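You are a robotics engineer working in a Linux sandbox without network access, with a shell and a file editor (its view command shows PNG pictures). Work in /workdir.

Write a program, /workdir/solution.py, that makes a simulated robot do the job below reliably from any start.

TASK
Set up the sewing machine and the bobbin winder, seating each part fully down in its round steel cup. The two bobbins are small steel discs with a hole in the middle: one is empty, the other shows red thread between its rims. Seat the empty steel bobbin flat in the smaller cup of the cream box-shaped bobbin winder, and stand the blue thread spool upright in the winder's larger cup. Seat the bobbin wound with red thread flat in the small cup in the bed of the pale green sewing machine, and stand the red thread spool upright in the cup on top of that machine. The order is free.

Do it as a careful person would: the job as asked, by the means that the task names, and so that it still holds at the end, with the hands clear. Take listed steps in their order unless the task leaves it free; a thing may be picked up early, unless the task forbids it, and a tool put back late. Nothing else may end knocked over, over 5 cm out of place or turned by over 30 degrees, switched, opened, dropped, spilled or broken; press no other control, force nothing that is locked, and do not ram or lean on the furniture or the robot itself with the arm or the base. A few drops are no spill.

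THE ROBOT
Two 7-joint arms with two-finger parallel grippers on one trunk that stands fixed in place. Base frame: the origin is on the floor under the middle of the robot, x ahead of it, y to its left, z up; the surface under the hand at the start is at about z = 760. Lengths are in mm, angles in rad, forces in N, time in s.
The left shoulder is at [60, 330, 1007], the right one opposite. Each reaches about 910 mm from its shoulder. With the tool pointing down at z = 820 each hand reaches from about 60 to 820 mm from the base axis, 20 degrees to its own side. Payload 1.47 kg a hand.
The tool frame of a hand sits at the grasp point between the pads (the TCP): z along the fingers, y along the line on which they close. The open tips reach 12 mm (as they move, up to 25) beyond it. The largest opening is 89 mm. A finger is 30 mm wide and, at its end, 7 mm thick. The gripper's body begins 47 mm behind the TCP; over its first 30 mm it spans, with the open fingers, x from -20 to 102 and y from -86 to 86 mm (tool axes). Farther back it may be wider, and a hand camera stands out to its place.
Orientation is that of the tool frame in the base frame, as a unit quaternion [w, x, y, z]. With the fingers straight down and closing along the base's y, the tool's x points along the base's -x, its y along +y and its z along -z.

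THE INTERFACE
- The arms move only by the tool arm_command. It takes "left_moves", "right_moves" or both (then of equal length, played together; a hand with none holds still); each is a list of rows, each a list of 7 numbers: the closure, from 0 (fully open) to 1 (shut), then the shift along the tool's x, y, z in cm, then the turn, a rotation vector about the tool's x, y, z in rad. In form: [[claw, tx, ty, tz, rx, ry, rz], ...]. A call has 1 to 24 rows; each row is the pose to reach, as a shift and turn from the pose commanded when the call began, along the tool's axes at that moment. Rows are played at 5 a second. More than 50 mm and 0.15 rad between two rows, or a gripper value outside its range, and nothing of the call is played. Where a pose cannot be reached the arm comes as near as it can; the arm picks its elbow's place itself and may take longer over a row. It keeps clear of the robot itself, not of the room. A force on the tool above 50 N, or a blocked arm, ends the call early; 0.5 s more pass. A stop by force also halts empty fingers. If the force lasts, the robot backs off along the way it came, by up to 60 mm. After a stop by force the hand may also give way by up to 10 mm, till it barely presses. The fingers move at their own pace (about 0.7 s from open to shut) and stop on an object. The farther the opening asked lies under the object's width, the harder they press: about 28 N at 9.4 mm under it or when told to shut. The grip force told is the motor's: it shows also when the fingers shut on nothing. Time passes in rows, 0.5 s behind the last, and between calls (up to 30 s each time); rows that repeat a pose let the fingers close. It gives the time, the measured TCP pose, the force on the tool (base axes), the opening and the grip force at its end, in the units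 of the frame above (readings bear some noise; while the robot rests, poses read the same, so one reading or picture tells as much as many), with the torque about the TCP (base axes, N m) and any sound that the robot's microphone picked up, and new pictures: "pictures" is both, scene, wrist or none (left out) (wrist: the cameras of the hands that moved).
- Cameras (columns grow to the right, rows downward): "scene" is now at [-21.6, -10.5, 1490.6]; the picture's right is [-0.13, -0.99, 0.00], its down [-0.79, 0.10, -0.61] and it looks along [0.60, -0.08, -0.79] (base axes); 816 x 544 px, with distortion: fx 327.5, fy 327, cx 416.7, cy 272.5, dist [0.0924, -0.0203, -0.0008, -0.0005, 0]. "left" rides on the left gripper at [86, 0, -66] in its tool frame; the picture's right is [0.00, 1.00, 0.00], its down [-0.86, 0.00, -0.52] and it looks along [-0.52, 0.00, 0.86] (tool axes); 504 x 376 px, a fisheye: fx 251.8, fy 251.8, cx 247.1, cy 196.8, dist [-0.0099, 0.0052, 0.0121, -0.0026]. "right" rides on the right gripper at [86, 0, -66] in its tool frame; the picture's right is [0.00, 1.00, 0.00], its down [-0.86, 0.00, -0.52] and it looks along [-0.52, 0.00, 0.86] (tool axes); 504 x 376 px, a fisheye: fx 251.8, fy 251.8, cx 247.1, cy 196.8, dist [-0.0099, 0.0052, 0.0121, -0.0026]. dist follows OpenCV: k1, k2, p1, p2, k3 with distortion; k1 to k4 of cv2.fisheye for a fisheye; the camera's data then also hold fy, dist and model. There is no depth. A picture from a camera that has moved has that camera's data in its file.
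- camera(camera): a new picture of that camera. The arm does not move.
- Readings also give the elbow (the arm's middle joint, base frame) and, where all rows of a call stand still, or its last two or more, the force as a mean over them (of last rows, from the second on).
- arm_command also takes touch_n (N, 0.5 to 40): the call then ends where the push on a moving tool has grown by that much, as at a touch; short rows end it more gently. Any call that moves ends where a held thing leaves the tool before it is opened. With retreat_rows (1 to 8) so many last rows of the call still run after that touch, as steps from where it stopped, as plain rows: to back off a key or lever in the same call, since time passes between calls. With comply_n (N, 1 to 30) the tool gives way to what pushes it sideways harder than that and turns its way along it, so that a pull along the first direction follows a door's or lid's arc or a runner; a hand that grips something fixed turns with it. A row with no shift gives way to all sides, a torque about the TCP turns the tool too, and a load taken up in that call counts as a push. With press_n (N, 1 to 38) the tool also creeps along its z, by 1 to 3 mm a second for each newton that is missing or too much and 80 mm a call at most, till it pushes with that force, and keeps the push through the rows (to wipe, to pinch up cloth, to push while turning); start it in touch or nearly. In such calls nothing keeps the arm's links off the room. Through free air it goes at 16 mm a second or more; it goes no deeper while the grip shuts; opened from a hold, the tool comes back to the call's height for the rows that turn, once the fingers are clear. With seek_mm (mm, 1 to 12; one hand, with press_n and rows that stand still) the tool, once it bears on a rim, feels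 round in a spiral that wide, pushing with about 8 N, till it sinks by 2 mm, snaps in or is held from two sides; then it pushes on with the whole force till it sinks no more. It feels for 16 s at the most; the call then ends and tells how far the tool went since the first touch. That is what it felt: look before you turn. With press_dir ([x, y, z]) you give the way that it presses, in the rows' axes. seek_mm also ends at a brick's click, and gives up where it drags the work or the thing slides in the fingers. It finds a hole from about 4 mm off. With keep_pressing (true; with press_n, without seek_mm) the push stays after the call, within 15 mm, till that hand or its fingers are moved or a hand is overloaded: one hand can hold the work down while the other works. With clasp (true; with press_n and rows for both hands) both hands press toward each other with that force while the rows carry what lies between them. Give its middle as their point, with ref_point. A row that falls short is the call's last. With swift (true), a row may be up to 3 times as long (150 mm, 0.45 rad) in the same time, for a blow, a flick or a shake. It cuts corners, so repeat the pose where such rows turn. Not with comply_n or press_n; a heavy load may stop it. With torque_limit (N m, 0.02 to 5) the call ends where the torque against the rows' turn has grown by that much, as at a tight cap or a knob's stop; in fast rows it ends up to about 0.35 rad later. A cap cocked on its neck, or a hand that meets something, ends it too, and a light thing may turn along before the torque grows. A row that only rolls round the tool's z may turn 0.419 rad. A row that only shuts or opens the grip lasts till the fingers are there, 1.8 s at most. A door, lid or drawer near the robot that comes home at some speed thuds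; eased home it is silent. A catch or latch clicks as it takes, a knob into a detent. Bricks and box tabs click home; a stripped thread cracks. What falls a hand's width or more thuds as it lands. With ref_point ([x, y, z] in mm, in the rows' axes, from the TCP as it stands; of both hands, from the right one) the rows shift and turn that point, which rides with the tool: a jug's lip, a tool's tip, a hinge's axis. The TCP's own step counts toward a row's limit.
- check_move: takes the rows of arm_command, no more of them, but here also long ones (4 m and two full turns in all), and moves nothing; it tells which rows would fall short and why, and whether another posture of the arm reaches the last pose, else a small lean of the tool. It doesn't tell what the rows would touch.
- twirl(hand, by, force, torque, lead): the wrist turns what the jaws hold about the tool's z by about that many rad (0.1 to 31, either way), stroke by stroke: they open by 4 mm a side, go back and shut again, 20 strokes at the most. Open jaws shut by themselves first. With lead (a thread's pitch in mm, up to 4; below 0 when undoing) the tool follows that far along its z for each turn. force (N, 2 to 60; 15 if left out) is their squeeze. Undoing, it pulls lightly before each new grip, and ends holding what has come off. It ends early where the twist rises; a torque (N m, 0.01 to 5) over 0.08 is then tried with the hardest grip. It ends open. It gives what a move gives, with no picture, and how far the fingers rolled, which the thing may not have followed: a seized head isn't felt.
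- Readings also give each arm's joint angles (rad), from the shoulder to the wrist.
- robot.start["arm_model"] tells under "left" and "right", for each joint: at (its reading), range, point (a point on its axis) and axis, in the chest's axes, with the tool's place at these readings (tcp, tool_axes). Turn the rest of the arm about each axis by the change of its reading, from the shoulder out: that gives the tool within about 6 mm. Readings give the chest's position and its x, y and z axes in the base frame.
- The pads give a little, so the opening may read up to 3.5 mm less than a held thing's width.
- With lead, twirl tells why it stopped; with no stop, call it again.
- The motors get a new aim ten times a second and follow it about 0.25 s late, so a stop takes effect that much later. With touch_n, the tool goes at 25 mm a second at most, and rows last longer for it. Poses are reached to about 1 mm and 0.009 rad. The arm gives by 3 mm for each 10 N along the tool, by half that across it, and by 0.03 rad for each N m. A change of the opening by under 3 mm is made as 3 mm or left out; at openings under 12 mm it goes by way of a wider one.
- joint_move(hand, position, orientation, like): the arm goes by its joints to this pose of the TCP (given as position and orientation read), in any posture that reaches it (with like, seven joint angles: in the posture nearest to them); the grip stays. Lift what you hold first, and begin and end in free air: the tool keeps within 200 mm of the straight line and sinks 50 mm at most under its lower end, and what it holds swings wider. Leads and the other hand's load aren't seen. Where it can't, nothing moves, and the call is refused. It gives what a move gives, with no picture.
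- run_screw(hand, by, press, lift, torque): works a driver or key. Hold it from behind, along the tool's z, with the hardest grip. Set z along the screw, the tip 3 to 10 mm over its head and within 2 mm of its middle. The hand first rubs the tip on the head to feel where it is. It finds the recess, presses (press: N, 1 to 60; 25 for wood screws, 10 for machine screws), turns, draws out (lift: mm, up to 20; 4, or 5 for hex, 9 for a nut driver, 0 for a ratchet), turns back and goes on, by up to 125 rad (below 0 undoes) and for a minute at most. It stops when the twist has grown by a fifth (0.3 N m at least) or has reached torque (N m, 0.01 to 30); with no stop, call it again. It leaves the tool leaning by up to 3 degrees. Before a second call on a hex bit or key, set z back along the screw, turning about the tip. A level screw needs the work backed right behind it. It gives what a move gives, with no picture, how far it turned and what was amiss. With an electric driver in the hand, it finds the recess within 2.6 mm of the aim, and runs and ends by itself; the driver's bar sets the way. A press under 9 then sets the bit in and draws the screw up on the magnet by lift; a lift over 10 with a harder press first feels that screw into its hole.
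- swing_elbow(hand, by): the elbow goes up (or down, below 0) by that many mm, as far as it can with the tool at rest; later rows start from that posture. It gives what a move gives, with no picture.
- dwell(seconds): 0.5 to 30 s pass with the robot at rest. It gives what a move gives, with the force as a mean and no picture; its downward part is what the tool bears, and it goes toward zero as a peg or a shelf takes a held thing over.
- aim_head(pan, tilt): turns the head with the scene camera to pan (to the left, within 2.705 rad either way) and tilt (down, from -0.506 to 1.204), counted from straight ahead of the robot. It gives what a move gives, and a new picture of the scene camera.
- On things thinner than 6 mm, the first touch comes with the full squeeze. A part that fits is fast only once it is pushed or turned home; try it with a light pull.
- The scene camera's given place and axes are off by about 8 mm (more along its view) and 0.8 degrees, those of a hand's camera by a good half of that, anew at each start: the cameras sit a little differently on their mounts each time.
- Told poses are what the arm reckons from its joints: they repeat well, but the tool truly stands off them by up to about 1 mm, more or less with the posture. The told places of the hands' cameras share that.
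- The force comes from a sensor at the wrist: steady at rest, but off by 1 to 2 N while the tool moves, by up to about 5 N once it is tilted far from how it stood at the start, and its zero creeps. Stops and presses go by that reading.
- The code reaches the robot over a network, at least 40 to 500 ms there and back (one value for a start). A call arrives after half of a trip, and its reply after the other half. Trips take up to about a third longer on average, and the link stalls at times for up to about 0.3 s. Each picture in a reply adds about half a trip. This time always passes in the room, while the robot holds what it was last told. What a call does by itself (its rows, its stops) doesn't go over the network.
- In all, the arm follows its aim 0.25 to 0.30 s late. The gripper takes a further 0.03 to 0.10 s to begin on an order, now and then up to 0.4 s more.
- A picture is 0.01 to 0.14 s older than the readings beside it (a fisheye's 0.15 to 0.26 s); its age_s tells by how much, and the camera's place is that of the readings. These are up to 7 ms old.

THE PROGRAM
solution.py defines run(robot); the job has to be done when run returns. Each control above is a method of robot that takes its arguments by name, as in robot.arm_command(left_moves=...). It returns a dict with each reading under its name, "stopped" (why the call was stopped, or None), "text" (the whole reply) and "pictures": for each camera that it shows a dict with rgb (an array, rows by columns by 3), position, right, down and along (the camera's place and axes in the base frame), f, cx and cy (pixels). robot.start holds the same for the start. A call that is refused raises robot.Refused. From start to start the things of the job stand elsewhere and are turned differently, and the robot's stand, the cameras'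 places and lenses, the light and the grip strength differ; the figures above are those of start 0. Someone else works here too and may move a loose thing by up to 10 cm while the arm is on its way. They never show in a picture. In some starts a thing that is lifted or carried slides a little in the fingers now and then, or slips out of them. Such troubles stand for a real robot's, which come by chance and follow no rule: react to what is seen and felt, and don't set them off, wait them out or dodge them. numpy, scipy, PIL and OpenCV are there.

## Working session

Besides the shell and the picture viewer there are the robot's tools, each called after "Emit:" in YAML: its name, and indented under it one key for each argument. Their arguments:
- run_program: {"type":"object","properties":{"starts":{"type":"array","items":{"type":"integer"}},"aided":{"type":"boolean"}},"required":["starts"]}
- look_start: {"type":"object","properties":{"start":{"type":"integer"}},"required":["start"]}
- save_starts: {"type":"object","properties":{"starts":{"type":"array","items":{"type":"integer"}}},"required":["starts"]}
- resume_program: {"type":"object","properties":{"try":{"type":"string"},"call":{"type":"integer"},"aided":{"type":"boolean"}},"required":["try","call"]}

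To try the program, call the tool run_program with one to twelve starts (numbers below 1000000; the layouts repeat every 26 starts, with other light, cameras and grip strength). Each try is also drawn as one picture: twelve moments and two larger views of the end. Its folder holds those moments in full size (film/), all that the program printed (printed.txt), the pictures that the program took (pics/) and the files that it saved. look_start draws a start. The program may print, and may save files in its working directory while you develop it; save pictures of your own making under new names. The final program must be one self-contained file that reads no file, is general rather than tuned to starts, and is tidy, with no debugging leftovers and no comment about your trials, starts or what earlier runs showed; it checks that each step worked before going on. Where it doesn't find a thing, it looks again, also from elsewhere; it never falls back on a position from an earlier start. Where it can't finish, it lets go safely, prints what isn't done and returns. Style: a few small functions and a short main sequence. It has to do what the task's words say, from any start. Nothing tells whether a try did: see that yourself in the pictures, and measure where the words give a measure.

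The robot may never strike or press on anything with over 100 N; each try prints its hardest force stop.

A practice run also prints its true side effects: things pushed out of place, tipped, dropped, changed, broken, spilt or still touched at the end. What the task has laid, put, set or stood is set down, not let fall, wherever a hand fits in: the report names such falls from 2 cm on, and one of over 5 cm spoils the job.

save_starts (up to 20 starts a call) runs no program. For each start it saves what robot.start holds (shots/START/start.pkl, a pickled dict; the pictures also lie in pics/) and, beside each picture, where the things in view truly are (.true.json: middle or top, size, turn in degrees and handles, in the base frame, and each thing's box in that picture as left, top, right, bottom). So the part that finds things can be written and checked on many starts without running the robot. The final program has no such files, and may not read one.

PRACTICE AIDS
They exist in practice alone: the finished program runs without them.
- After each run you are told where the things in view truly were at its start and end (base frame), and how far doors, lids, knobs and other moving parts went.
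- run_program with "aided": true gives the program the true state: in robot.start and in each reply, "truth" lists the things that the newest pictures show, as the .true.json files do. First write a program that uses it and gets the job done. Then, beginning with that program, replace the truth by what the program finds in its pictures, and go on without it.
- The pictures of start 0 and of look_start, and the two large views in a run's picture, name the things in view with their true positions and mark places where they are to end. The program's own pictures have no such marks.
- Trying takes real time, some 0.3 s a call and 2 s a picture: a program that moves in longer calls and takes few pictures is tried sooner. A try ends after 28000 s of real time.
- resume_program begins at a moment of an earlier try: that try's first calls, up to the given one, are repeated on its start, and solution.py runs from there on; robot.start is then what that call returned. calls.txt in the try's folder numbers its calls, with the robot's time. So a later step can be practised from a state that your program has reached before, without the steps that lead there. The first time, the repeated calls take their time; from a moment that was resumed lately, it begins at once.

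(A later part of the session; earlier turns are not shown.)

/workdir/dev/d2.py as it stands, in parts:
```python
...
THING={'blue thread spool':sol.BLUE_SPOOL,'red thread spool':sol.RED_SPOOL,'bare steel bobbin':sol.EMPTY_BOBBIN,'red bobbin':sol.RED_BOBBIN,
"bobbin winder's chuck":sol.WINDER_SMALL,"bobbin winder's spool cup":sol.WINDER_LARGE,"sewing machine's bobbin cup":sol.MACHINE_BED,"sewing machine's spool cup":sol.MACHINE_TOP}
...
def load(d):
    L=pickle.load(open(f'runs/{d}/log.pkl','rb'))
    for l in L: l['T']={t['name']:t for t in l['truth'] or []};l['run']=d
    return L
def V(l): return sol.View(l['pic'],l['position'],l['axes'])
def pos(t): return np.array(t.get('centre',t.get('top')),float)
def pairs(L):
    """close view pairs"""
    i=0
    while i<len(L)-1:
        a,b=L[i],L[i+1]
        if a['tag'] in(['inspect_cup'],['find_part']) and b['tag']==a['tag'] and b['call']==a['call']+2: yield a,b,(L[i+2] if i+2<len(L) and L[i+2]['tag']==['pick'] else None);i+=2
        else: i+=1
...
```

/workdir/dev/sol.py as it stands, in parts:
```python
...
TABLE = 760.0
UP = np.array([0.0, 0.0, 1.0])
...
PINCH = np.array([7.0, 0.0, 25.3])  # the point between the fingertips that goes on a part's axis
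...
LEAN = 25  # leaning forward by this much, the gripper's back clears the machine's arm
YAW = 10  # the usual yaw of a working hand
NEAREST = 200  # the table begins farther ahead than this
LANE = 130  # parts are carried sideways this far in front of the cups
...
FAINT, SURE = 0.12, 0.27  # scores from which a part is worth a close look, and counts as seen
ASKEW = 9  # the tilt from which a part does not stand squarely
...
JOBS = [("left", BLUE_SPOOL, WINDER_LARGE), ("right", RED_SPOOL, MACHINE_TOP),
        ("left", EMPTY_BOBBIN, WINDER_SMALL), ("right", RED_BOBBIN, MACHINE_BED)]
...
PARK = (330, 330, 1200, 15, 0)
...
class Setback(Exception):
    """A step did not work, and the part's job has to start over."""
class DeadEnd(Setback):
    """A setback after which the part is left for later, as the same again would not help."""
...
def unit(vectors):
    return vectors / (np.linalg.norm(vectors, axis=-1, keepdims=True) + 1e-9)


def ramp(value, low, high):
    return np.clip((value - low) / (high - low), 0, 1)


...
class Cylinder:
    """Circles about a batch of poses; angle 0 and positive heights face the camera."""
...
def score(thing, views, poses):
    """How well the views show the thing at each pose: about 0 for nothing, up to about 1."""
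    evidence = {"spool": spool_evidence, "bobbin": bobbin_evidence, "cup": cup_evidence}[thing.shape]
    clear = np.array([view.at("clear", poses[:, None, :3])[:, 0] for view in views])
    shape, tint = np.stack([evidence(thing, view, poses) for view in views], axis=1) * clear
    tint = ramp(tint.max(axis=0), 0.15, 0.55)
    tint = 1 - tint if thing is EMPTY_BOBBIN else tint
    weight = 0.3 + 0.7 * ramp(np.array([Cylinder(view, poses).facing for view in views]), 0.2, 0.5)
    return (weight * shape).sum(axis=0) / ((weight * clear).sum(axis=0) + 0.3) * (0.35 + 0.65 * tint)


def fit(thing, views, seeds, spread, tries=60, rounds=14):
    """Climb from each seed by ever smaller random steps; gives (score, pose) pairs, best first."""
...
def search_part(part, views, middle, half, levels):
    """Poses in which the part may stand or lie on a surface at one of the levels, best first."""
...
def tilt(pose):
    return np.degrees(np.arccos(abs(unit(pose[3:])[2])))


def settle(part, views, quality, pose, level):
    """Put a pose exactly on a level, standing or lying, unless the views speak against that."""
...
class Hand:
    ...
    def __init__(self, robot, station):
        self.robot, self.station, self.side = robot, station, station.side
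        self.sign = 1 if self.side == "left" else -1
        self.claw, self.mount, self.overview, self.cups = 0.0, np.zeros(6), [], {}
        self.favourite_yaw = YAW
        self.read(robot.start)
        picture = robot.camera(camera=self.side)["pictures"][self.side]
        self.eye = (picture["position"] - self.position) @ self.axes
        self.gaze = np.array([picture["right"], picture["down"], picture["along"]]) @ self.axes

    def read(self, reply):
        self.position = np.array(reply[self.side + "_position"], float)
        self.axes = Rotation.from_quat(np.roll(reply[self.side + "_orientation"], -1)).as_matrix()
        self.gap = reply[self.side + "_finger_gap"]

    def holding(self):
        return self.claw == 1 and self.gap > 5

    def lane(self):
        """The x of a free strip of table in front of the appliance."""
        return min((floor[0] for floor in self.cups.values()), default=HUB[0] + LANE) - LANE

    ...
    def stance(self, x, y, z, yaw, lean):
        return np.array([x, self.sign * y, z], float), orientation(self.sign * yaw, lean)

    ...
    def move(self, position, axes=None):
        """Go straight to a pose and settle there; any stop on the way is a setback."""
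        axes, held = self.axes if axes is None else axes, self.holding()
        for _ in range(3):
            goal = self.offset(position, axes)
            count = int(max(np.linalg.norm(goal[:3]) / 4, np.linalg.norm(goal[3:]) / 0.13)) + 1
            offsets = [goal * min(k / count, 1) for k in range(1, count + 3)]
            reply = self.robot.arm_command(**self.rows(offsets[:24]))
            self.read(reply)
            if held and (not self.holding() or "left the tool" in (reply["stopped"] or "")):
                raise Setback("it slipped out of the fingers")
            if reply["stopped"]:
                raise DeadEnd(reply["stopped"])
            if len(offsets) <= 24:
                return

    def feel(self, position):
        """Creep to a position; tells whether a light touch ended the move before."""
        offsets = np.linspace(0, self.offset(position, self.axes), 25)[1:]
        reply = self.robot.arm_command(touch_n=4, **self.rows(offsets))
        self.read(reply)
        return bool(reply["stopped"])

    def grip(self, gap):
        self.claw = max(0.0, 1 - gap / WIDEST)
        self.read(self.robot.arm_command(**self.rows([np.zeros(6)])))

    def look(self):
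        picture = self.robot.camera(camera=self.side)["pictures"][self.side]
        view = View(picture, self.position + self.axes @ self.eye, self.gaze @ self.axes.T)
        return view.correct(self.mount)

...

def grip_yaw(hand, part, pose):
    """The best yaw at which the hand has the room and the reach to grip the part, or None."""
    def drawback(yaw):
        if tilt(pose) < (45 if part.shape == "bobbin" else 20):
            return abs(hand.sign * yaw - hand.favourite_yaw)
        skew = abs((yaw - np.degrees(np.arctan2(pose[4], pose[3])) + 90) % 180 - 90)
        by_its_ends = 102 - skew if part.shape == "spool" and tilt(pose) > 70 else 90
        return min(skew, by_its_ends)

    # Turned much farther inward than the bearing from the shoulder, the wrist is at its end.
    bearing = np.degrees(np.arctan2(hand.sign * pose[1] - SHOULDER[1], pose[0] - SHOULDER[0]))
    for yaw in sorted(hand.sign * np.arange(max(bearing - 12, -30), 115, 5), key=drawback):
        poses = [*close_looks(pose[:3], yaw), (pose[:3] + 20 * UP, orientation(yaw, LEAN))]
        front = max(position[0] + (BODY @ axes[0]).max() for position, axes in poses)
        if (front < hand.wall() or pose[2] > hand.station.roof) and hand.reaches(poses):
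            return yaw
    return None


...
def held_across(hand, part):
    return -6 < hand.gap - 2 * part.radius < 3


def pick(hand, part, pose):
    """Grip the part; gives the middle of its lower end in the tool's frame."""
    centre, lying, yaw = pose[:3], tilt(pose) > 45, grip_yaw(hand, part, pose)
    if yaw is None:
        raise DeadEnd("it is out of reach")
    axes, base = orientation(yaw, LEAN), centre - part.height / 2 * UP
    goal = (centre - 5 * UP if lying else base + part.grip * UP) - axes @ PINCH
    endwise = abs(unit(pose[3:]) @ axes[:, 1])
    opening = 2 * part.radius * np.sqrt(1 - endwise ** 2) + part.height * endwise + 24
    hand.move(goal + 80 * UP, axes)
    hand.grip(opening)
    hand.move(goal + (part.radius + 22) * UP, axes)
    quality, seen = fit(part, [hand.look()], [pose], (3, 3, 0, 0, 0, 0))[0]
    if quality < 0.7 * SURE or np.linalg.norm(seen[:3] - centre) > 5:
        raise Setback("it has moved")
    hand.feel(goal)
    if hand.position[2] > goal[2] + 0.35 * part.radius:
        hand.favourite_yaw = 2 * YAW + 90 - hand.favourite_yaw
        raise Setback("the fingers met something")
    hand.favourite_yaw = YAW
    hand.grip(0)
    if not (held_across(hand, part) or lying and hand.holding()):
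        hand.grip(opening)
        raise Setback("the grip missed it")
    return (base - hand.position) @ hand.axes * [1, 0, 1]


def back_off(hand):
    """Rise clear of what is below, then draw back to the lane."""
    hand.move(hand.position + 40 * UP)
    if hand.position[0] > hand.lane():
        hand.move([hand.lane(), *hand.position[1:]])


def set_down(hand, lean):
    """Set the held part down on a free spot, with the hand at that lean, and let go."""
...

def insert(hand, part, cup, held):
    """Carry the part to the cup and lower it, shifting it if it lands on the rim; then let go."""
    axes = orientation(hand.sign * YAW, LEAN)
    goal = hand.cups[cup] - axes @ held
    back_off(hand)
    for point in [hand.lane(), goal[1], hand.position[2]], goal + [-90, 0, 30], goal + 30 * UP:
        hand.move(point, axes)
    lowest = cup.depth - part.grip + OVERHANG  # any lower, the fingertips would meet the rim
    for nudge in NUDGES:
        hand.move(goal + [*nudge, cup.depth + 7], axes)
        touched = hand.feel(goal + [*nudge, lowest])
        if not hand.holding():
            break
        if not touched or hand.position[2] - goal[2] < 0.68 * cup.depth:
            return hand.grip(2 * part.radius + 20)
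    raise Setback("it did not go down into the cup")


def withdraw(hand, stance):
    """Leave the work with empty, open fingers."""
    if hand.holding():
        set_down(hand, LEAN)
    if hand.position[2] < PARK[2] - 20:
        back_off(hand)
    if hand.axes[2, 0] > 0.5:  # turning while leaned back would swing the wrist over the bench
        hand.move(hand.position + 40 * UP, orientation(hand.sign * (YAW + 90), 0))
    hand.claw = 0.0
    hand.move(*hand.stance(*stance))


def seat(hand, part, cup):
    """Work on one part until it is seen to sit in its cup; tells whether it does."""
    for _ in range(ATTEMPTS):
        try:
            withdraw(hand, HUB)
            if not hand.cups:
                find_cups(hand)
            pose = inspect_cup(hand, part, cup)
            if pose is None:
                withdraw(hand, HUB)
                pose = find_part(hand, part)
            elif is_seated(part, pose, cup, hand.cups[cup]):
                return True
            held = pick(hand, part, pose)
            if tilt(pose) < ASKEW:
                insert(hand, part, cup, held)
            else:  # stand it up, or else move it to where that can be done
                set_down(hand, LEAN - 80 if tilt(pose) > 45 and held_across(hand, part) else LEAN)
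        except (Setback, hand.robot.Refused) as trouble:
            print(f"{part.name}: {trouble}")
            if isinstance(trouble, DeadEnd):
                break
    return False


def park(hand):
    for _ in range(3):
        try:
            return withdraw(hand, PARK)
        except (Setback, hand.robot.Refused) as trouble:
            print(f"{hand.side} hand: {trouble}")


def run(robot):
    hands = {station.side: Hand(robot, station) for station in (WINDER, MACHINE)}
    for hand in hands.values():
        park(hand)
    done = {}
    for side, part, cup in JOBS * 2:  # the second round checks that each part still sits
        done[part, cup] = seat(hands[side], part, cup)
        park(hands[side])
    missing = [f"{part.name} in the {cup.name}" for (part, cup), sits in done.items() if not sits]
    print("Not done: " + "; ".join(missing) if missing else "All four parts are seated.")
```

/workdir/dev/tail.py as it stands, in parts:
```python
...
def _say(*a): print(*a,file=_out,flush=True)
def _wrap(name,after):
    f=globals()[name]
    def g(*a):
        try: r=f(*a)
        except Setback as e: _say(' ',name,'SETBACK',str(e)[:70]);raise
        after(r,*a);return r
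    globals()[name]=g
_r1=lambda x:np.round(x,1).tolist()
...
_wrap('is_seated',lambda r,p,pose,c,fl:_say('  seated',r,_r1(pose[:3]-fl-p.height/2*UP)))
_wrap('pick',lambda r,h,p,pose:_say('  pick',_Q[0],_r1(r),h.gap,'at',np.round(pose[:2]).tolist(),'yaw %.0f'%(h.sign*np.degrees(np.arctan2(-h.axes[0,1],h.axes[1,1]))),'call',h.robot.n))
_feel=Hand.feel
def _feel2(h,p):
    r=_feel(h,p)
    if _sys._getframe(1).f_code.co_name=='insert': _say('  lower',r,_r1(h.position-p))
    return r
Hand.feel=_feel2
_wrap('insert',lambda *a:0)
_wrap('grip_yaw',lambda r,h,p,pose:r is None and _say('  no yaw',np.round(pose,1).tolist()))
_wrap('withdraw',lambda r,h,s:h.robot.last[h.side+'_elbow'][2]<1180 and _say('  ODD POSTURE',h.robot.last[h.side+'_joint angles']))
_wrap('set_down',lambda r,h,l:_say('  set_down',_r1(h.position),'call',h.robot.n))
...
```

```bash
cd /workdir; for s in 45 48; do echo == $s; head -45 runs/025_start$s/dev.txt | cut -c1-130; done
```

```text
== 45
SCRAMBLE blue thread spool
left mount [0.9, -1.8, -8.1, 0.6, -0.5, -0.5] cups [[0.2, 0.8], [-0.2, 1.0]]
  search 7 0.38 [0.3, 0.3, -0.1] tilt 1 0
  search 2 0.56 [0.6, 0.9, -0.0] tilt 1 0
  found [0.4, 0.8, 0.0]
  pick 0.53 [15.4, -0.0, 43.0] 32.1 at [383.0, 73.0] yaw 10 call 53
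  lay 485 232 154
  ODD POSTURE [2.328, -1.386, -1.182, 2.325, 1.925, -1.656, -3.056]
SCRAMBLE red thread spool
right mount [4.3, 0.2, -7.1, 0.2, -0.1, 0.3] cups [[-0.9, 1.1], [-0.1, 0.5]]
  search 7 0.49 [0.6, 1.3, 0.1] tilt 1 0
  search 2 0.51 [0.7, -0.2, -1.1] tilt 1 0
  found [0.2, 0.7, 0.0]
  pick SETBACK the fingers met something
  search 7 0.51 [0.7, 0.9, 0.2] tilt 2 0
  search 2 0.57 [-0.3, 0.5, -0.5] tilt 1 0
  found [-0.2, 1.1, 0.0]
  pick 0.47 [15.6, -0.0, 43.7] 31.6 at [274.0, -485.0] yaw 99 call 159
  lay 437 269 126
  ODD POSTURE [1.831, -1.121, -0.552, 1.766, -0.684, 2.307, -1.813]
SCRAMBLE red bobbin
  ODD POSTURE [1.864, -1.461, -1.018, 2.429, -1.248, 1.817, -1.672]
  search 7 0.56 [-0.6, 0.7, 0.3] tilt 4 0
  search 2 0.54 [-0.7, 0.8, -0.1] tilt 3 0
  found [-0.8, 0.7, 0.0]
  pick 0.48 [10.3, -0.0, 31.3] 20.0 at [362.0, -253.0] yaw 9 call 200
  lay 386 154 109
  ODD POSTURE [1.967, -1.194, -0.511, 1.751, -0.73, 2.396, -1.698]
SCRAMBLED 212
  ODD POSTURE [2.325, -1.332, -1.147, 2.299, 1.983, -1.651, -3.058]
  ODD POSTURE [1.965, -1.196, -0.51, 1.752, -0.73, 2.398, -1.698]
blue thread spool call 217
  ODD POSTURE [2.33, -1.316, -1.124, 2.29, 2.0, -1.662, -3.06]
  find_cups SETBACK the cups were not found
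  ODD POSTURE [2.161, -1.204, -1.197, 2.293, 2.03, -1.655, -3.056]
red thread spool call 261
  ODD POSTURE [1.977, -1.639, -0.967, 2.421, -1.332, 2.0, -1.63]
right mount [4.1, 0.4, -7.7, 0.1, -0.2, 0.1] cups [[-0.1, 1.4], [0.2, 1.1]]
  search 2 0.18 [110.1, -128.1, 269.7] tilt 88 90
  cup 0.78 [-0.8, 1.1]
  ODD POSTURE [1.943, -1.585, -0.981, 2.426, -1.306, 1.95, -1.646]
  search 7 0.42 [-1.6, 1.3, 0.2] tilt 89 90
  search 2 0.36 [0.0, 2.9, 0.1] tilt 81 90
  found [-1.8, 0.9, 0.5]
  pick SETBACK the fingers met something
== 48
SCRAMBLE blue thread spool
left mount [-0.9, 3.0, 0.3, 0.2, -0.8, 0.6] cups [[0.2, 0.0], [-0.1, -0.6]]
  search 7 0.49 [-0.4, 0.1, 0.5] tilt 1 0
  search 2 0.53 [-0.1, 0.1, 0.1] tilt 1 0
  found [-0.4, 0.1, 0.0]
  pick 0.48 [16.0, 0.0, 44.1] 31.6 at [464.0, 358.0] yaw 12 call 53
  lay 461 305 167
  ODD POSTURE [2.056, -1.552, -1.052, 2.332, 1.773, -1.655, -3.06]
SCRAMBLE red thread spool
right mount [1.7, 1.8, 6.2, -0.4, -0.3, -1.0] cups [[-0.4, 1.6], [-1.7, 0.9]]
  search 7 0.52 [0.7, 0.6, 0.0] tilt 2 0
  search 2 0.56 [-0.1, 0.9, 0.0] tilt 0 0
  found [-0.1, 0.9, 0.0]
  pick 0.52 [15.5, 0.0, 43.7] 30.0 at [448.0, -479.0] yaw 9 call 116
  lay 467 330 154
SCRAMBLE red bobbin
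  search 7 0.38 [-0.6, 0.5, 1.2] tilt 4 0
  search 2 0.46 [0.7, 1.9, -0.4] tilt 6 0
  found [-0.0, 1.3, 0.0]
  pick 0.4 [9.7, -0.0, 31.4] 20.8 at [436.0, -108.0] yaw 10 call 159
  lay 413 186 136
SCRAMBLED 171
  ODD POSTURE [2.063, -1.47, -0.998, 2.281, 1.859, -1.651, -3.063]
blue thread spool call 178
  ODD POSTURE [2.066, -1.419, -0.967, 2.255, 1.901, -1.651, -3.063]
left mount [1.5, 3.7, 0.1, 0.3, -0.4, 0.3] cups [[14.8, 280.7], [74.5, 312.2]]
  search 2 0.18 [175.8, 16.9, 41.2] tilt 66 90
  inspect_cup SETBACK the winder's larger cup is not where it was seen
  ODD POSTURE [2.334, -1.216, -1.29, 2.248, 1.944, -1.653, -3.061]
left mount [1.2, 3.8, -0.4, -0.7, -1.3, 1.8] cups [[71.0, 226.8], [12.9, 355.9]]
  search 2 0.13 [121.9, 25.5, 47.0] tilt 6 90
  inspect_cup SETBACK the winder's larger cup is not where it was seen
  ODD POSTURE [2.332, -1.22, -1.286, 2.253, 1.939, -1.656, -3.063]
left mount [3.6, 5.4, -2.9, -0.3, -0.4, 0.8] cups [[76.1, 226.6], [20.1, 357.4]]
  search 2 0.15 [156.0, 31.0, 37.4] tilt 17 90
  inspect_cup SETBACK the winder's larger cup is not where it was seen
  ODD POSTURE [2.328, -1.218, -1.285, 2.248, 1.944, -1.651, -3.065]
left mount [-0.2, 1.7, 0.2, -0.5, -2.1, 2.9] cups [[8.3, 281.7], [78.7, 313.3]]
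  search 2 0.14 [175.0, 14.3, 33.3] tilt 64 90
  inspect_cup SETBACK the winder's larger cup is not where it was seen
  ODD POSTURE [2.33, -1.222, -1.286, 2.25, 1.941, -1.653, -3.061]
left mount [1.7, 3.9, 1.3, -0.1, 0.4, -0.1] cups [[17.2, 279.8], [83.0, 309.6]]
  search 2 0.19 [176.9, 14.8, 41.1] tilt 66 90
  inspect_cup SETBACK the winder's larger cup is not where it was seen
  ODD POSTURE [2.332, -1.216, -1.288, 2.251, 1.939, -1.653, -3.061]
```

```bash
cd /workdir && cat dev/d2.py | head -60; echo; grep -h "lower" runs/025_start*/dev.txt | sort | tr '\n' ';' | cut -c1-1200; grep -c ODD runs/025_start*/dev.txt
```

```text
import pickle,glob,sys,numpy as np,cv2
sys.path.insert(0,'dev')
import sol
np.set_printoptions(suppress=True,linewidth=200,precision=2)
THING={'blue thread spool':sol.BLUE_SPOOL,'red thread spool':sol.RED_SPOOL,'bare steel bobbin':sol.EMPTY_BOBBIN,'red bobbin':sol.RED_BOBBIN,
"bobbin winder's chuck":sol.WINDER_SMALL,"bobbin winder's spool cup":sol.WINDER_LARGE,"sewing machine's bobbin cup":sol.MACHINE_BED,"sewing machine's spool cup":sol.MACHINE_TOP}
CUPOF={'blue thread spool':"bobbin winder's spool cup",'red thread spool':"sewing machine's spool cup",'bare steel bobbin':"bobbin winder's chuck",'red bobbin':"sewing machine's bobbin cup"}
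def load(d):
    L=pickle.load(open(f'runs/{d}/log.pkl','rb'))
    for l in L: l['T']={t['name']:t for t in l['truth'] or []};l['run']=d
    return L
def V(l): return sol.View(l['pic'],l['position'],l['axes'])
def pos(t): return np.array(t.get('centre',t.get('top')),float)
def pairs(L):
    """close view pairs"""
    i=0
    while i<len(L)-1:
        a,b=L[i],L[i+1]
        if a['tag'] in(['inspect_cup'],['find_part']) and b['tag']==a['tag'] and b['call']==a['call']+2: yield a,b,(L[i+2] if i+2<len(L) and L[i+2]['tag']==['pick'] else None);i+=2
        else: i+=1
def crop(l,c,curves=(),half=40,z=5):
    v=V(l);u=v.pixels(np.array(c,float));x0,y0=int(u.real)-half,int(u.imag)-half
    im=cv2.copyMakeBorder(l['pic']['rgb'][...,::-1],300,300,300,300,0)[y0+300:y0+300+2*half,x0+300:x0+300+2*half]
    im=cv2.resize(im,None,fx=z,fy=z,interpolation=cv2.INTER_CUBIC)
    for cu in curves:
        for a in (v.pixels(cu).ravel()-(x0+1j*y0)+.5+.5j)*z-.5-.5j: cv2.circle(im,(int(round(a.real)),int(round(a.imag))),1,(0,255,0),-1)
    return im

  lower False [-0.1, 0.0, 0.7];  lower False [-0.1, 0.4, -0.4];  lower False [-0.3, -0.1, 0.3];  lower False [-0.3, 0.2, -0.3];  lower False [0.1, -0.1, 0.4];  lower False [0.1, -0.3, 0.5];  lower False [0.2, -0.2, -0.2];  lower False [0.2, 0.2, 0.5];  lower False [0.6, -0.3, 0.4];  lower False [0.6, -0.5, 0.1];  lower True [-0.0, -0.1, 9.1];  lower True [-0.2, -0.0, 4.8];  lower True [-0.4, -0.2, 4.8];  lower True [0.1, 0.3, 8.8];  lower True [0.3, -0.3, 4.0];  lower True [0.3, 0.2, 4.7];  lower True [0.4, 0.1, 3.8];  lower True [0.5, 0.1, 4.5];  lower True [0.9, 0.1, 4.3];
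runs/025_start39/dev.txt:0
runs/025_start45/dev.txt:30
runs/025_start48/dev.txt:38
runs/025_start49/dev.txt:0
runs/025_start54/dev.txt:0
runs/025_start66/dev.txt:0
```

```bash
cd /workdir && cat > dev/t40.py <<'EOF'
from d2 import *
ims=[]
for s in 39,45,49,66,54,48:
    L=load(f'025_start{s}')
    for a,b,p in pairs(L):
        if p is None: continue
        job=p['job'];t=p['T'].get(job) or b['T'].get(job)
        if t is None or t.get('tilt',0)<45: continue
        part=THING[job];vs=[V(a),V(b)]
        q,pose=sol.search_part(part,vs,pos(t),30,[760])[0];pose=sol.settle(part,vs,q,pose,760)
        q1,seen=sol.fit(part,[V(p)],[pose],(3,3,0,0,0,0))[0]
        y=p['R'][:,1];sk=np.degrees(np.arcsin(abs(sol.unit(pose[3:])@y)))
        print(s,job[:9],p['call'],'close %.2f'%q,'last %.2f'%q1,'shift %.1f'%np.linalg.norm(seen[:3]-pose[:3]),'true move',pos(t)-pos(b['T'][job]),'skew %.0f'%sk,'err',(pose[:3]-pos(t)).round(1),'dz %.0f'%(p['p'][2]-760))
        ims.append(cv2.resize(p['pic']['rgb'][60:330,110:390,::-1],(210,202)))
ims=ims[::2][:18]
while len(ims)%6: ims.append(0*ims[0])
cv2.imwrite('dev/o.png',np.vstack([np.hstack(ims[i:i+6]) for i in range(0,len(ims),6)]))
EOF
cd /workdir && PYTHONPATH=dev python3 dev/t40.py
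```

```text
Traceback (most recent call last):
  File "/workdir/dev/t40.py", line 1, in <module>
    from d2 import *
  File "/workdir/dev/d2.py", line 1, in <module>
    import pickle,glob,sys,numpy as np,cv2
ModuleNotFoundError: No module named 'cv2'
```

View /workdir/dev/o.png

```text
The path /workdir/dev/o.png does not exist. Please provide a valid path.
```

View /workdir/dev/o.png

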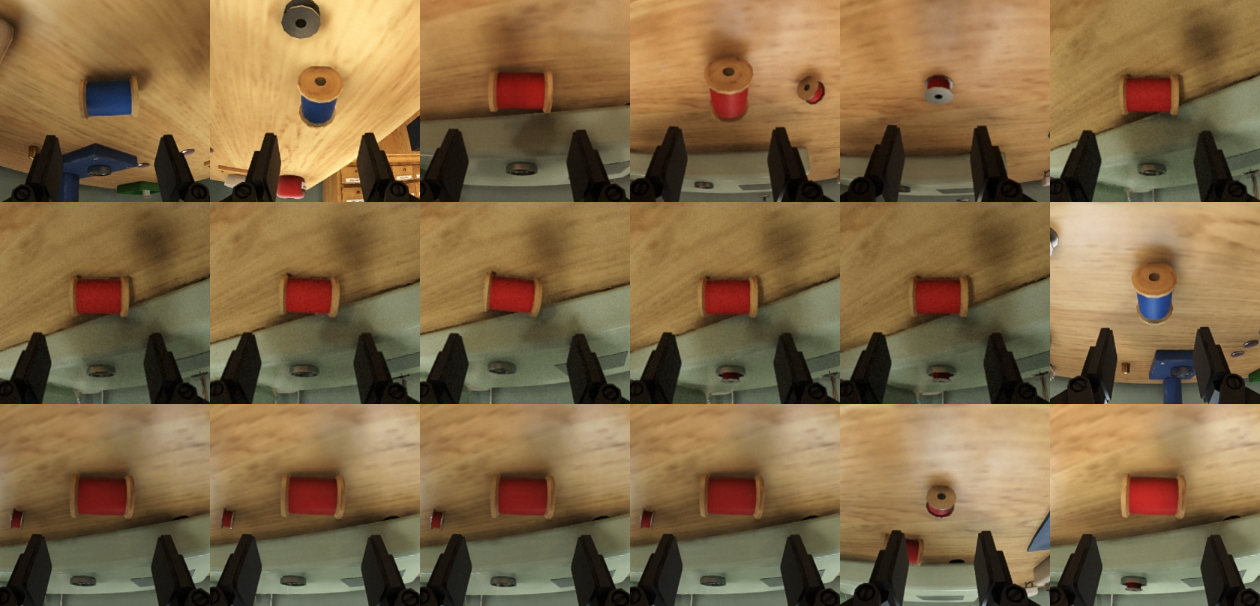

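```bash
cd /workdir && for s in 39 45 49 66; do echo == $s; sed -n '/SCRAMBLED/,$p' runs/025_start$s/dev.txt | grep "pick\|set_down\|STOP\|insert" | grep -v moved | cut -c1-150; done
```

```text
== 39
  pick 0.2 [13.9, -0.0, 39.9] 42.1 at [555.0, 252.0] yaw 44 call 249
  set_down [425.0, 160.6, 796.4] call 255
  pick 0.44 [14.0, 0.0, 40.4] 29.7 at [424.0, 167.0] yaw 10 call 292
  STOP call 295 stopped in row 8 (left hand): the held thing left the tool; the commanded pose is now the  [425.4, 289.5, 826.4] [-0.3, 0.1, 0.3]
  set_down SETBACK it slipped out of the fingers
  pick 0.45 [13.7, -0.0, 39.7] 29.7 at [430.0, 267.0] yaw 103 call 332
  set_down [425.4, 160.0, 792.6] call 337
  pick 0.53 [15.9, 0.0, 44.0] 29.7 at [429.0, 144.0] yaw 10 call 375
  pick 0.19 [13.3, -0.0, 40.1] 42.1 at [491.0, -229.0] yaw 10 call 522
  set_down [384.8, -160.6, 796.4] call 528
  pick 0.37 [13.1, 0.0, 39.2] 29.7 at [383.0, -166.0] yaw 10 call 565
  set_down [385.0, -250.3, 792.2] call 570
  pick 0.54 [15.2, -0.0, 43.3] 30.0 at [387.0, -237.0] yaw 12 call 608
  pick 0.49 [10.6, -0.0, 31.8] 20.8 at [455.0, 206.0] yaw 11 call 661
  pick 0.43 [7.5, -0.0, 26.5] 21.6 at [398.0, -102.0] yaw -30 call 714
  set_down [384.3, -160.5, 786.8] call 719
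  pick 0.47 [10.1, -0.0, 31.1] 19.7 at [389.0, -146.0] yaw 10 call 757
== 45
  pick SETBACK the fingers met something
  pick SETBACK the fingers met something
  pick 0.36 [7.2, -0.0, 26.8] 19.6 at [395.0, -133.0] yaw 100 call 654
  set_down [332.1, -199.9, 787.4] call 660
  pick 0.47 [9.9, 0.0, 31.6] 19.6 at [333.0, -181.0] yaw 10 call 698
  pick SETBACK the fingers met something
  pick SETBACK the fingers met something
  pick SETBACK the fingers met something
== 49
  pick 0.43 [13.9, 0.0, 40.4] 29.5 at [545.0, 263.0] yaw 5 call 258
  set_down [475.4, 240.7, 792.4] call 264
  pick 0.53 [15.8, 0.0, 43.5] 30.0 at [477.0, 227.0] yaw 9 call 302
  pick 0.45 [10.1, -0.0, 31.5] 20.9 at [501.0, 182.0] yaw 10 call 666
  pick 0.36 [7.7, -0.0, 25.9] 12.0 at [528.0, -324.0] yaw 7 call 727
  set_down [434.3, -170.6, 790.7] call 733
  pick 0.47 [7.3, -0.0, 26.3] 19.6 at [434.0, -177.0] yaw 5 call 770
  set_down [433.9, -299.7, 787.0] call 775
  pick 0.44 [10.0, 0.0, 32.1] 20.9 at [439.0, -283.0] yaw 11 call 813
  pick 0.19 [14.0, -0.0, 40.3] 42.4 at [515.0, -229.0] yaw 21 call 910
  set_down [433.9, -169.7, 796.5] call 916
  pick 0.4 [14.0, -0.0, 39.7] 29.5 at [432.0, -176.0] yaw 10 call 953
  set_down [434.1, -319.8, 792.3] call 958
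  pick 0.54 [15.3, 0.0, 43.2] 29.5 at [437.0, -305.0] yaw 9 call 996
== 66
  pick 0.19 [14.0, 0.0, 40.9] 41.9 at [495.0, 342.0] yaw 44 call 185
  STOP call 188 stopped in row 7 (left hand): the held thing left the tool; the commanded pose is now the  [384.1, 249.6, 839.3] [0.3, -0.2, -0.5]
  set_down SETBACK it slipped out of the fingers
  pick 0.4 [13.8, -0.0, 40.2] 29.5 at [419.0, 291.0] yaw -18 call 225
  STOP call 227 stopped in row 18 (left hand): the held thing left the tool; the commanded pose is now the [375.1, 229.9, 839.9] [0.2, -0.3, -0.6]
  set_down SETBACK it slipped out of the fingers
  pick 0.45 [13.7, 0.0, 39.8] 29.5 at [379.0, 211.0] yaw 100 call 264
  set_down [375.6, 289.3, 792.0] call 269
  pick 0.49 [15.0, 0.0, 43.8] 29.5 at [409.0, 315.0] yaw 11 call 342
  STOP call 344 stopped in row 4 (left hand): the held thing left the tool; the commanded pose is now the  [414.4, 184.5, 845.3] [0.0, 0.2, 0.6]
  insert SETBACK it slipped out of the fingers
  pick 0.5 [15.8, -0.0, 43.8] 30.1 at [413.0, 297.0] yaw 8 call 381
  pick 0.4 [13.8, -0.0, 39.6] 29.5 at [266.0, -230.0] yaw -30 call 457
  set_down [334.4, -160.1, 796.8] call 462
  pick 0.51 [16.3, -0.0, 43.6] 29.5 at [338.0, -142.0] yaw 10 call 500
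  pick 0.4 [10.1, -0.0, 31.6] 20.9 at [426.0, 165.0] yaw 10 call 553
  pick 0.48 [9.8, -0.0, 31.2] 20.9 at [404.0, -273.0] yaw 9 call 606
```

```bash
cd /workdir && python3 - <<'EOF'
s=open('dev/sol.py').read()
def rep(a,b):
    global s
    assert s.count(a)==1,(s.count(a),a)
    s=s.replace(a,b)
# side-on spools count in full
rep('''    weight = 0.3 + 0.7 * ramp(np.array([Cylinder(view, poses).facing for view in views]), 0.2, 0.5)
''','''    facing = ramp(np.array([Cylinder(view, poses).facing for view in views]), 0.2, 0.5)
    weight = 1 if thing.shape == "spool" else 0.3 + 0.7 * facing  # a disc shows little edge-on
''')
rep('''NEAREST = 200 ''','''# Ways to grip, tried in turn where something is in the fingers' way: a yaw and a pinch point.
GRIPS = [(YAW, PINCH), (YAW, np.array([-4.0, 0.0, 27.5])), (YAW + 90, PINCH)]
NEAREST = 200 ''')
rep('''        self.favourite_yaw = YAW
''','')
rep('def grip_yaw(hand, part, pose):','def grip_yaw(hand, part, pose, favourite=YAW):')
rep('hand.favourite_yaw)','favourite)')
rep('''        self.gap = reply[self.side + "_finger_gap"]
''','''        self.gap = reply[self.side + "_finger_gap"]
        self.joints = np.array(reply[self.side + "_joint angles"])
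''')
rep('''            if len(offsets) <= 24:
                return
''','''            if len(offsets) <= 24:
                break
        if np.linalg.norm(position - self.position) > 30:
            raise DeadEnd("the arm fell short")

    def untwist(self):
        """Go back to the arm's first posture if a joint has strayed far from it."""
        first = self.robot.start[self.side + "_joint angles"]
        if abs(self.joints - first).max() > 1.5:
            turn = np.roll(Rotation.from_matrix(self.axes).as_quat(), 1)
            self.read(self.robot.joint_move(hand=self.side, position=self.position.tolist(),
                                            orientation=turn.tolist(), like=list(first)))
''')
a=s.index('def pick');b=s.index('def back_off')
s=s[:a]+'''def straddle(hand, part, pose, yaw, pinch):
    """Bring the open fingers down around the part; tells whether nothing was in their way."""
    axes, height = orientation(yaw, LEAN), -5 if tilt(pose) > 45 else part.grip - part.height / 2
    goal = pose[:3] + height * UP - axes @ pinch
    endwise = abs(unit(pose[3:]) @ axes[:, 1])
    hand.move(goal + 80 * UP, axes)
    hand.grip(2 * part.radius * np.sqrt(1 - endwise ** 2) + part.height * endwise + 24)
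    hand.move(goal + (part.radius + 22) * UP, axes)
    quality, seen = fit(part, [hand.look()], [pose], (3, 3, 0, 0, 0, 0))[0]
    if quality < 0.7 * SURE or np.linalg.norm(seen[:3] - pose[:3]) > 5:
        raise Setback("it is no longer where it was seen")
    hand.feel(goal)
    if hand.position[2] < goal[2] + 0.35 * part.radius:
        return True
    hand.move(goal + 80 * UP, axes)
    return False


def pick(hand, part, pose):
    """Grip the part; gives its base in the tool's frame, or None if it cannot go in like this."""
    for favourite, pinch in GRIPS:
        yaw = grip_yaw(hand, part, pose, favourite)
        if yaw is not None and straddle(hand, part, pose, yaw, pinch):
            break
    else:
        raise DeadEnd("the fingers did not get down around it")
    opening = hand.gap
    hand.grip(0)
    if not (held_across(hand, part) or tilt(pose) > 45 and hand.holding()):
        hand.grip(opening)
        raise Setback("the grip missed it")
    base = (pose[:3] - part.height / 2 * UP - hand.position) @ hand.axes * [1, 0, 1]
    return base if tilt(pose) < ASKEW and pinch is PINCH else None


'''+s[b:]
rep('''            held = pick(hand, part, pose)
            if tilt(pose) < ASKEW:
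                insert(hand, part, cup, held)
            else:  # stand it up, or else move it to where that can be done
                set_down(hand, LEAN - 80 if tilt(pose) > 45 and held_across(hand, part) else LEAN)
''','''            base = pick(hand, part, pose)
            if base is not None:
                insert(hand, part, cup, base)
            else:  # stand it up if the grip allows that; in any case it is gripped anew
                set_down(hand, LEAN - 80 if tilt(pose) > 45 and held_across(hand, part) else LEAN)
''')
rep('def insert(hand, part, cup, held):','def insert(hand, part, cup, base):')
rep('hand.cups[cup] - axes @ held','hand.cups[cup] - axes @ base')
rep('''            return withdraw(hand, PARK)
''','''            withdraw(hand, PARK)
            return hand.untwist()
''')
rep('''    done = {}
    for side, part, cup in JOBS * 2:  # the second round checks that each part still sits
        done[part, cup] = seat(hands[side], part, cup)
        park(hands[side])
    missing = [f"{part.name} in the {cup.name}" for (part, cup), sits in done.items() if not sits]
''','''    for round_number in range(3):  # a later round checks that each part still sits
        missing = []
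        for side, part, cup in JOBS:
            if not seat(hands[side], part, cup):
                missing.append(f"{part.name} in the {cup.name}")
            park(hands[side])
        if round_number and not missing:
            break
''')
open('dev/sol.py','w').write(s)
t=open('dev/tail.py').read()
t=t.replace("_Q[0],_r1(r),h.gap,'at'","_Q[0],r is not None and _r1(r),h.gap,'at'").replace("lambda r,h,p,pose:r is None and _say('  no yaw'","lambda r,h,p,pose,*a:r is None and _say('  no yaw'")
t=t.replace("_wrap('insert',lambda *a:0)","_wrap('insert',lambda *a:0)\n_wrap('straddle',lambda r,h,p,pose,yaw,pin:r or _say('  in the way',round(yaw),pin,'call',h.robot.n))")
open('dev/tail.py','w').write(t)
EOF
python3 dev/t40.py | awk '{print $1,$2,$4,$6,$8,$10,$(NF-6),$(NF-5),$(NF-4),$(NF-3),$(NF-2)}' | awk '$5<0.35' | head -30; cat dev/t30.py | head -30
python3 - <<'EOF'
import pickle,numpy as np
L=pickle.load(open('/workdir/runs/025_start45/log.pkl','rb'))
for l in L:
    if l['side']=='right' and 90<l['call']<165 and l['tag'][0]!='survey':
        y=l['R'][:,1];print(l['call'],l['tag'],np.round(l['p'],1),'yaw %.0f'%np.degrees(np.arctan2(-y[0],y[1])),'lean %.1f'%np.degrees(np.arccos(-l['R'][2,2])))
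EOF
sed -n 108,126p runs/025_start45/calls.txt | tr '\n' ';'
```

```text
39 blue 247 0.39 0.32 1.1 err [ 0.5 -0.4 0.5]
39 red 448 0.38 0.29 0.5 89 err [-1. -1.3 0.5]
39 red 484 0.39 0.28 1.1 89 err [-0.7 -0.8 0.5]
39 red 520 0.39 0.29 0.9 89 err [-0.3 -0.6 0.5]
45 red 317 0.39 0.30 0.4 90 err [-2.1 0.9 0.5]
45 red 354 0.38 0.29 1.0 89 err [-2. 1. 0.5]
45 red 390 0.38 0.29 0.2 90 err [-2.3 1.1 0.5]
45 red 427 0.38 0.28 0.4 90 err [-2.3 1. 0.5]
45 red 463 0.40 0.27 0.4 90 err [-2. 1.2 0.5]
45 red 499 0.40 0.28 0.5 86 err [-2. 1. 0.5]
45 red 535 0.39 0.30 0.1 80 err [-2.2 1.3 0.5]
45 red 571 0.39 0.30 0.5 79 err [-2.1 0.9 0.5]
45 red 793 0.40 0.29 0.4 89 err [-2.2 1.1 0.5]
45 red 975 0.39 0.29 0.4 90 err [-1.8 0.7 0.5]
45 red 1012 0.39 0.28 0.4 90 err [-1.9 0.8 0.5]
45 red 1048 0.40 0.27 0.9 90 err [-1.9 1.2 0.5]
49 red 375 0.36 0.28 0.5 87 err [-1.2 0.5 0.5]
49 red 411 0.37 0.29 0.5 87 err [-1.1 0.3 0.5]
49 red 447 0.38 0.27 0.3 81 err [-1. 0.1 0.5]
49 red 483 0.37 0.28 0.2 87 err [-1.3 0.4 0.5]
49 red 519 0.36 0.29 0.2 87 err [-1.3 0.7 0.5]
49 red 555 0.35 0.27 0.2 86 err [-1.1 0.3 0.5]
49 red 591 0.37 0.27 0.3 86 err [-0.9 0.7 0.5]
49 red 627 0.36 0.28 0.2 87 err [-1.1 0.6 0.5]
49 red 872 0.38 0.28 0.2 81 err [-1. 0.1 0.5]
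49 red 908 0.39 0.30 0.6 87 err [-0.9 0. 0.5]
66 blue 183 0.38 0.29 1.3 89 err [-0.4 -0. 0.5]
54 red 474 0.48 0.28 1.0 1 err [-0.8 1. 0.2]
from d2 import *;from sol import *
import time
for f in sorted(glob.glob('runs/01[123]_*/log.pkl'))[int(sys.argv[1])::2]:
    d=f.split('/')[1];L=load(d);o=[]
    for n in('bare steel bobbin','red bobbin'):
        ls=[l for l in L if l['job']==n and 'survey' in l['tag']][:7];T={}
        for l in ls:T.update(l['T'])
        if n not in T: continue
        t=pos(T[n]);t0=time.time();R=search_part(THING[n],[V(l) for l in ls],np.array([420,250*np.sign(t[1]),0]),380,[760,804 if 'bare' in n else 813])
        o.append(' '.join(('*%.2f'%q if np.linalg.norm(p[:3]-t)<8 else '%.2f(%d,%d,%d,%d)'%(q,*p[:3],tilt(p))) for q,p in R[:3]))
    print(d[4:],*o,'%.1fs'%(time.time()-t0),sep=' | ',flush=True)
114 ['find_part'] [ 234.1 -485.2  902.2] yaw -59 lean 25.3
116 ['find_part'] [ 293.9 -450.   902.3] yaw -59 lean 24.8
128 ['pick'] [ 271.6 -482.1  842.8] yaw -59 lean 25.2
150 ['find_part'] [ 243.5 -459.9  902.3] yaw -99 lean 25.0
152 ['find_part'] [ 312.6 -471.8  902.3] yaw -99 lean 25.0
157 ['pick'] [ 274.3 -480.5  843.3] yaw -99 lean 24.8
108 229.5 s check_move;109 229.9 s check_move;110 230.4 s check_move;111 230.9 s check_move;112 231.4 s check_move;113 234.4 s arm_command;114 234.9 s camera;115 237.8 s arm_command;116 238.3 s camera;117 241.8 s check_move;118 242.3 s check_move;119 242.8 s check_move;120 243.3 s check_move;121 243.7 s check_move;122 244.1 s check_move;123 244.7 s check_move;124 245.1 s check_move;125 247.8 s arm_command;126 249.3 s arm_command;
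```

```bash
cd /workdir && python3 - <<'EOF'
t=open('dev/tail.py').read()
t=t.replace("""    if _sys._getframe(1).f_code.co_name=='insert':""","""    if _sys._getframe(1).f_code.co_name=='straddle' and r: _say('  touch',_r1(h.position-p),h.robot.last[h.side+'_joint angles'],h.robot.last[h.side+'_ft_force'])
    if _sys._getframe(1).f_code.co_name=='insert':""")
t=t.replace("""def run(robot):
    try:""","""def run(robot):
    if robot.start['time']>5: robot.start.update({'left_joint angles':[0.68,-0.18,0.1,1.36,0.02,1.96,-2.36],'right_joint angles':[1.29,-0.59,-0.44,1.47,-0.3,2.2,-2.4]})
    try:""")
t=t.replace("[2]<1180 and _say","[2]<1100 and _say")
open('dev/tail.py','w').write(t)
EOF
cat dev/sol.py dev/tail.py > solution.py; python3 -c "import ast;ast.parse(open('solution.py').read())"
```

```text
(no output)
```

Emit:
resume_program:
  try: "025_start45"
  call: 212
  aided: true

```text
start 45: the program ran to its end; ended at 1123 s after 328 calls; force stops 0; side effects: none; picture: runs/026_start45/film.png
truly, at the start (base frame, mm): bare steel bobbin middle [405.0, 186.0, 766.0], turned -63.0 degrees; bobbin winder's chuck top [555.0, 90.0, 804.0], turned -90.0 degrees; blue thread spool middle [383.0, 72.0, 781.0], turned 54.0 degrees; bobbin winder's spool cup top [555.0, 10.0, 803.0], turned -90.0 degrees; red bobbin middle [363.0, -254.0, 766.0], turned -83.0 degrees; sewing machine's bobbin cup top [514.0, -290.0, 813.0], turned -90.0 degrees; red thread spool middle [274.0, -486.0, 781.0], turned 87.0 degrees; sewing machine's spool cup top [576.0, -340.0, 1028.0], turned -90.0 degrees; button press lever middle [579.0, 298.0, 1082.0], turned to 0.0 degrees (shut 0.0, open 66.0); sewing machine sew key middle [536.0, -198.0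, 925.0], slid to -0.0 (shut 0.0, open 2.0)
truly, at the end (base frame, mm): bare steel bobbin middle [405.0, 186.0, 766.0], turned -63.0 degrees; bobbin winder's chuck top [555.0, 90.0, 804.0], turned -90.0 degrees; blue thread spool middle [505.0, 214.0, 775.0], turned -115.0 degrees; bobbin winder's spool cup top [555.0, 10.0, 803.0], turned -90.0 degrees; red bobbin middle [515.0, -289.0, 819.0], turned 148.0 degrees; sewing machine's bobbin cup top [514.0, -290.0, 813.0], turned -90.0 degrees; red thread spool middle [575.0, -339.0, 1049.0], turned -79.0 degrees; sewing machine's spool cup top [576.0, -340.0, 1028.0], turned -90.0 degrees; button press lever middle [579.0, 298.0, 1082.0], turned to 0.0 degrees (shut 0.0, open 66.0); bobbin winder spindle middle [555.0, 90.0, 804.0], turned to -0.0 degrees (shut 0.0, open 90.0); button press ram middle [651.0, 329.0, 937.0], slid to 0.0 (shut 0.0, open 76.0); bobbin winder switch middle [497.0, 50.0, 780.0], turned to -7.0 degrees (shut -7.0, open 7.0); sewing machine sew key middle [536.0, -198.0, 925.0], slid to -0.0 (shut 0.0, open 2.0); denim patch middle [382.0, -18.0, 763.0], its own corners [[469.0, -70.0, 763.0], [455.0, 47.0, 765.0], [298.0, 32.0, 763.0], [312.0, -85.0, 763.0]], 100% lying open; bobbin winder middle [545.0, 50.0, 787.0], turned -90.0 degrees; sewing machine hand wheel middle [576.0, -536.0, 970.0], turned to -0.0 degrees (shut 0.0, open 180.0)
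truly, parts that move: button press lever turns from 0 (shut) to 66 (open) degrees: 0 at the start, 0 to 0 on the way, 0 at the end; sewing machine sew key slides from 0 (shut) to 2 (open) mm: -0 at the start, -0 to -0 on the way, -0 at the end; button press ram slides from 0 (shut) to 76 (open) mm: 0 at the start, 0 to 0 on the way, 0 at the end; sewing machine hand wheel turns from 0 (shut) to 180 (open) degrees: -0 at the start, -0 to -0 on the way, -0 at the end; sewing machine foot lifter turns from 0 (shut) to 40 (open) degrees: 40 at the start, 39.9 to 40 on the way, 39.9 at the end; sewing machine switch turns from -7 (shut) to 7 (open) degrees: -7 at the start, -7 to -7 on the way, -7 at the end; sewing machine presser foot slides from 0 (shut) to 16 (open) mm: 16 at the start, 16 to 16 on the way, 16 at the end; bobbin winder spindle turns from 0 (shut) to 90 (open) degrees: -0 at the start, -0 to -0 on the way, -0 at the end
left hand: the arm fell short
left hand: the arm fell short
left hand: the arm fell short
blue thread spool: the arm fell short
left hand: the arm fell short
left hand: the arm fell short
left hand: the arm fell short
empty bobbin: the arm fell short
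left hand: the arm fell short
left hand: the arm fell short
left hand: the arm fell short
blue thread spool: the arm fell short
left hand: the arm fell short
left hand: the arm fell short
left hand: the arm fell short
empty bobbin: the arm fell short
left hand: the arm fell short
left hand: the arm fell short
left hand: the arm fell short
blue thread spool: the arm fell short
left hand: the arm fell short
left hand: the arm fell short
left hand: the arm fell short
empty bobbin: the arm fell short
left hand: the arm fell short
left hand: the arm fell short
left hand: the arm fell short
Not done: blue thread spool in the winder's larger cup; empty bobbin in the winder's smaller cup
```

```bash
cd /workdir; cut -c1-140 runs/026_start45/dev.txt | head -36; python3 - <<'EOF'
import json,glob
for f in sorted(glob.glob('/workdir/runs/026_start45/pics/*left*.json'))[:3]:
    if 'true' in f: continue
    j=json.load(open(f));print(f[-16:],j['position'],j['along'])
EOF
```

```text
  withdraw SETBACK the arm fell short
  withdraw SETBACK the arm fell short
  withdraw SETBACK the arm fell short
blue thread spool call 7
  withdraw SETBACK the arm fell short
  withdraw SETBACK the arm fell short
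  withdraw SETBACK the arm fell short
  withdraw SETBACK the arm fell short
red thread spool call 11
  ODD POSTURE [1.977, -1.637, -0.969, 2.419, -1.332, 2.005, -1.632]
right mount [4.5, 0.2, -7.8, 0.2, -0.1, 0.2] cups [[-0.6, 1.2], [0.6, 0.6]]
  search 2 0.18 [122.1, -141.9, 260.5] tilt 67 90
  cup 0.73 [-0.7, 1.0]
  ODD POSTURE [1.944, -1.583, -0.984, 2.419, -1.302, 1.948, -1.644]
  search 7 0.42 [-1.6, 0.9, 0.2] tilt 89 90
  search 2 0.38 [-2.1, 0.7, 0.3] tilt 88 90
  found [-2.1, 1.1, 0.5]
  touch [-0.3, -0.1, 27.3] [1.937, -1.422, -1.405, 2.602, -1.747, 1.717, -1.138] [-1.2, 0.3, 1.5]
  in the way -36 [ 7.   0.  25.3] call 69
  pick 0.25 False 42.0 at [448.0, -245.0] yaw 36 call 76
  set_down [334.2, -200.2, 794.1] call 82
  ODD POSTURE [1.96, -1.604, -0.976, 2.419, -1.312, 1.974, -1.635]
  search 2 0.18 [239.2, -170.5, 261.6] tilt 75 90
  cup 0.72 [-0.2, 1.5]
  ODD POSTURE [1.972, -1.621, -0.972, 2.417, -1.321, 1.991, -1.635]
  search 7 0.43 [-2.2, 0.9, -0.2] tilt 86 90
  search 2 0.48 [-1.0, 0.4, -0.8] tilt 89 90
  found [-1.7, 0.4, 0.5]
  pick 0.31 False 29.5 at [330.0, -216.0] yaw 10 call 119
  set_down [333.7, -299.9, 793.0] call 124
  search 2 0.16 [227.9, -91.8, 260.5] tilt 89 0
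  cup 0.66 [-0.8, 1.5]
  search 7 0.46 [-1.1, 0.6, 0.3] tilt 1 0
  search 2 0.52 [0.6, 0.5, -1.0] tilt 1 0
  found [-0.4, 0.7, 0.0]
  pick 0.48 [16.0, 0.0, 42.8] 29.5 at [336.0, -286.0] yaw 9 call 162
cs/254_left.json [375.9, 146.3, 981.6] [-0.0009, 0.4603, -0.8878]
```

```bash
cd /workdir && python3 - <<'EOF'
s=open('dev/sol.py').read()
def rep(a,b):
    global s
    assert s.count(a)==1,(s.count(a),a)
    s=s.replace(a,b)
a=s.index('    def untwist');b=s.index('    def feel')
s=s[:a]+'''    def untwist(self):
        """If the wrist has flipped over, and is in free air, park the arm in its first posture."""
        first = list(self.robot.start[self.side + "_joint angles"])
        free = self.position[0] < self.lane() + 50 and self.position[2] > TABLE + 130
        if free and abs(self.joints - first).max() > 2.6:
            position, axes = self.stance(*PARK)
            turn = np.roll(Rotation.from_matrix(axes).as_quat(), 1)
            self.read(self.robot.joint_move(hand=self.side, position=position.tolist(),
                                            orientation=turn.tolist(), like=first))

'''+s[b:]
rep('''            withdraw(hand, PARK)
            return hand.untwist()
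''','''            return withdraw(hand, PARK)
''')
rep('''        set_down(hand, LEAN)
    if hand.position[2] < PARK''','''        set_down(hand, LEAN)
    hand.untwist()
    if hand.position[2] < PARK''')
open('dev/sol.py','w').write(s)
EOF
cat dev/sol.py dev/tail.py > solution.py; python3 -c "import ast;ast.parse(open('solution.py').read())"
```

```text
(no output)
```

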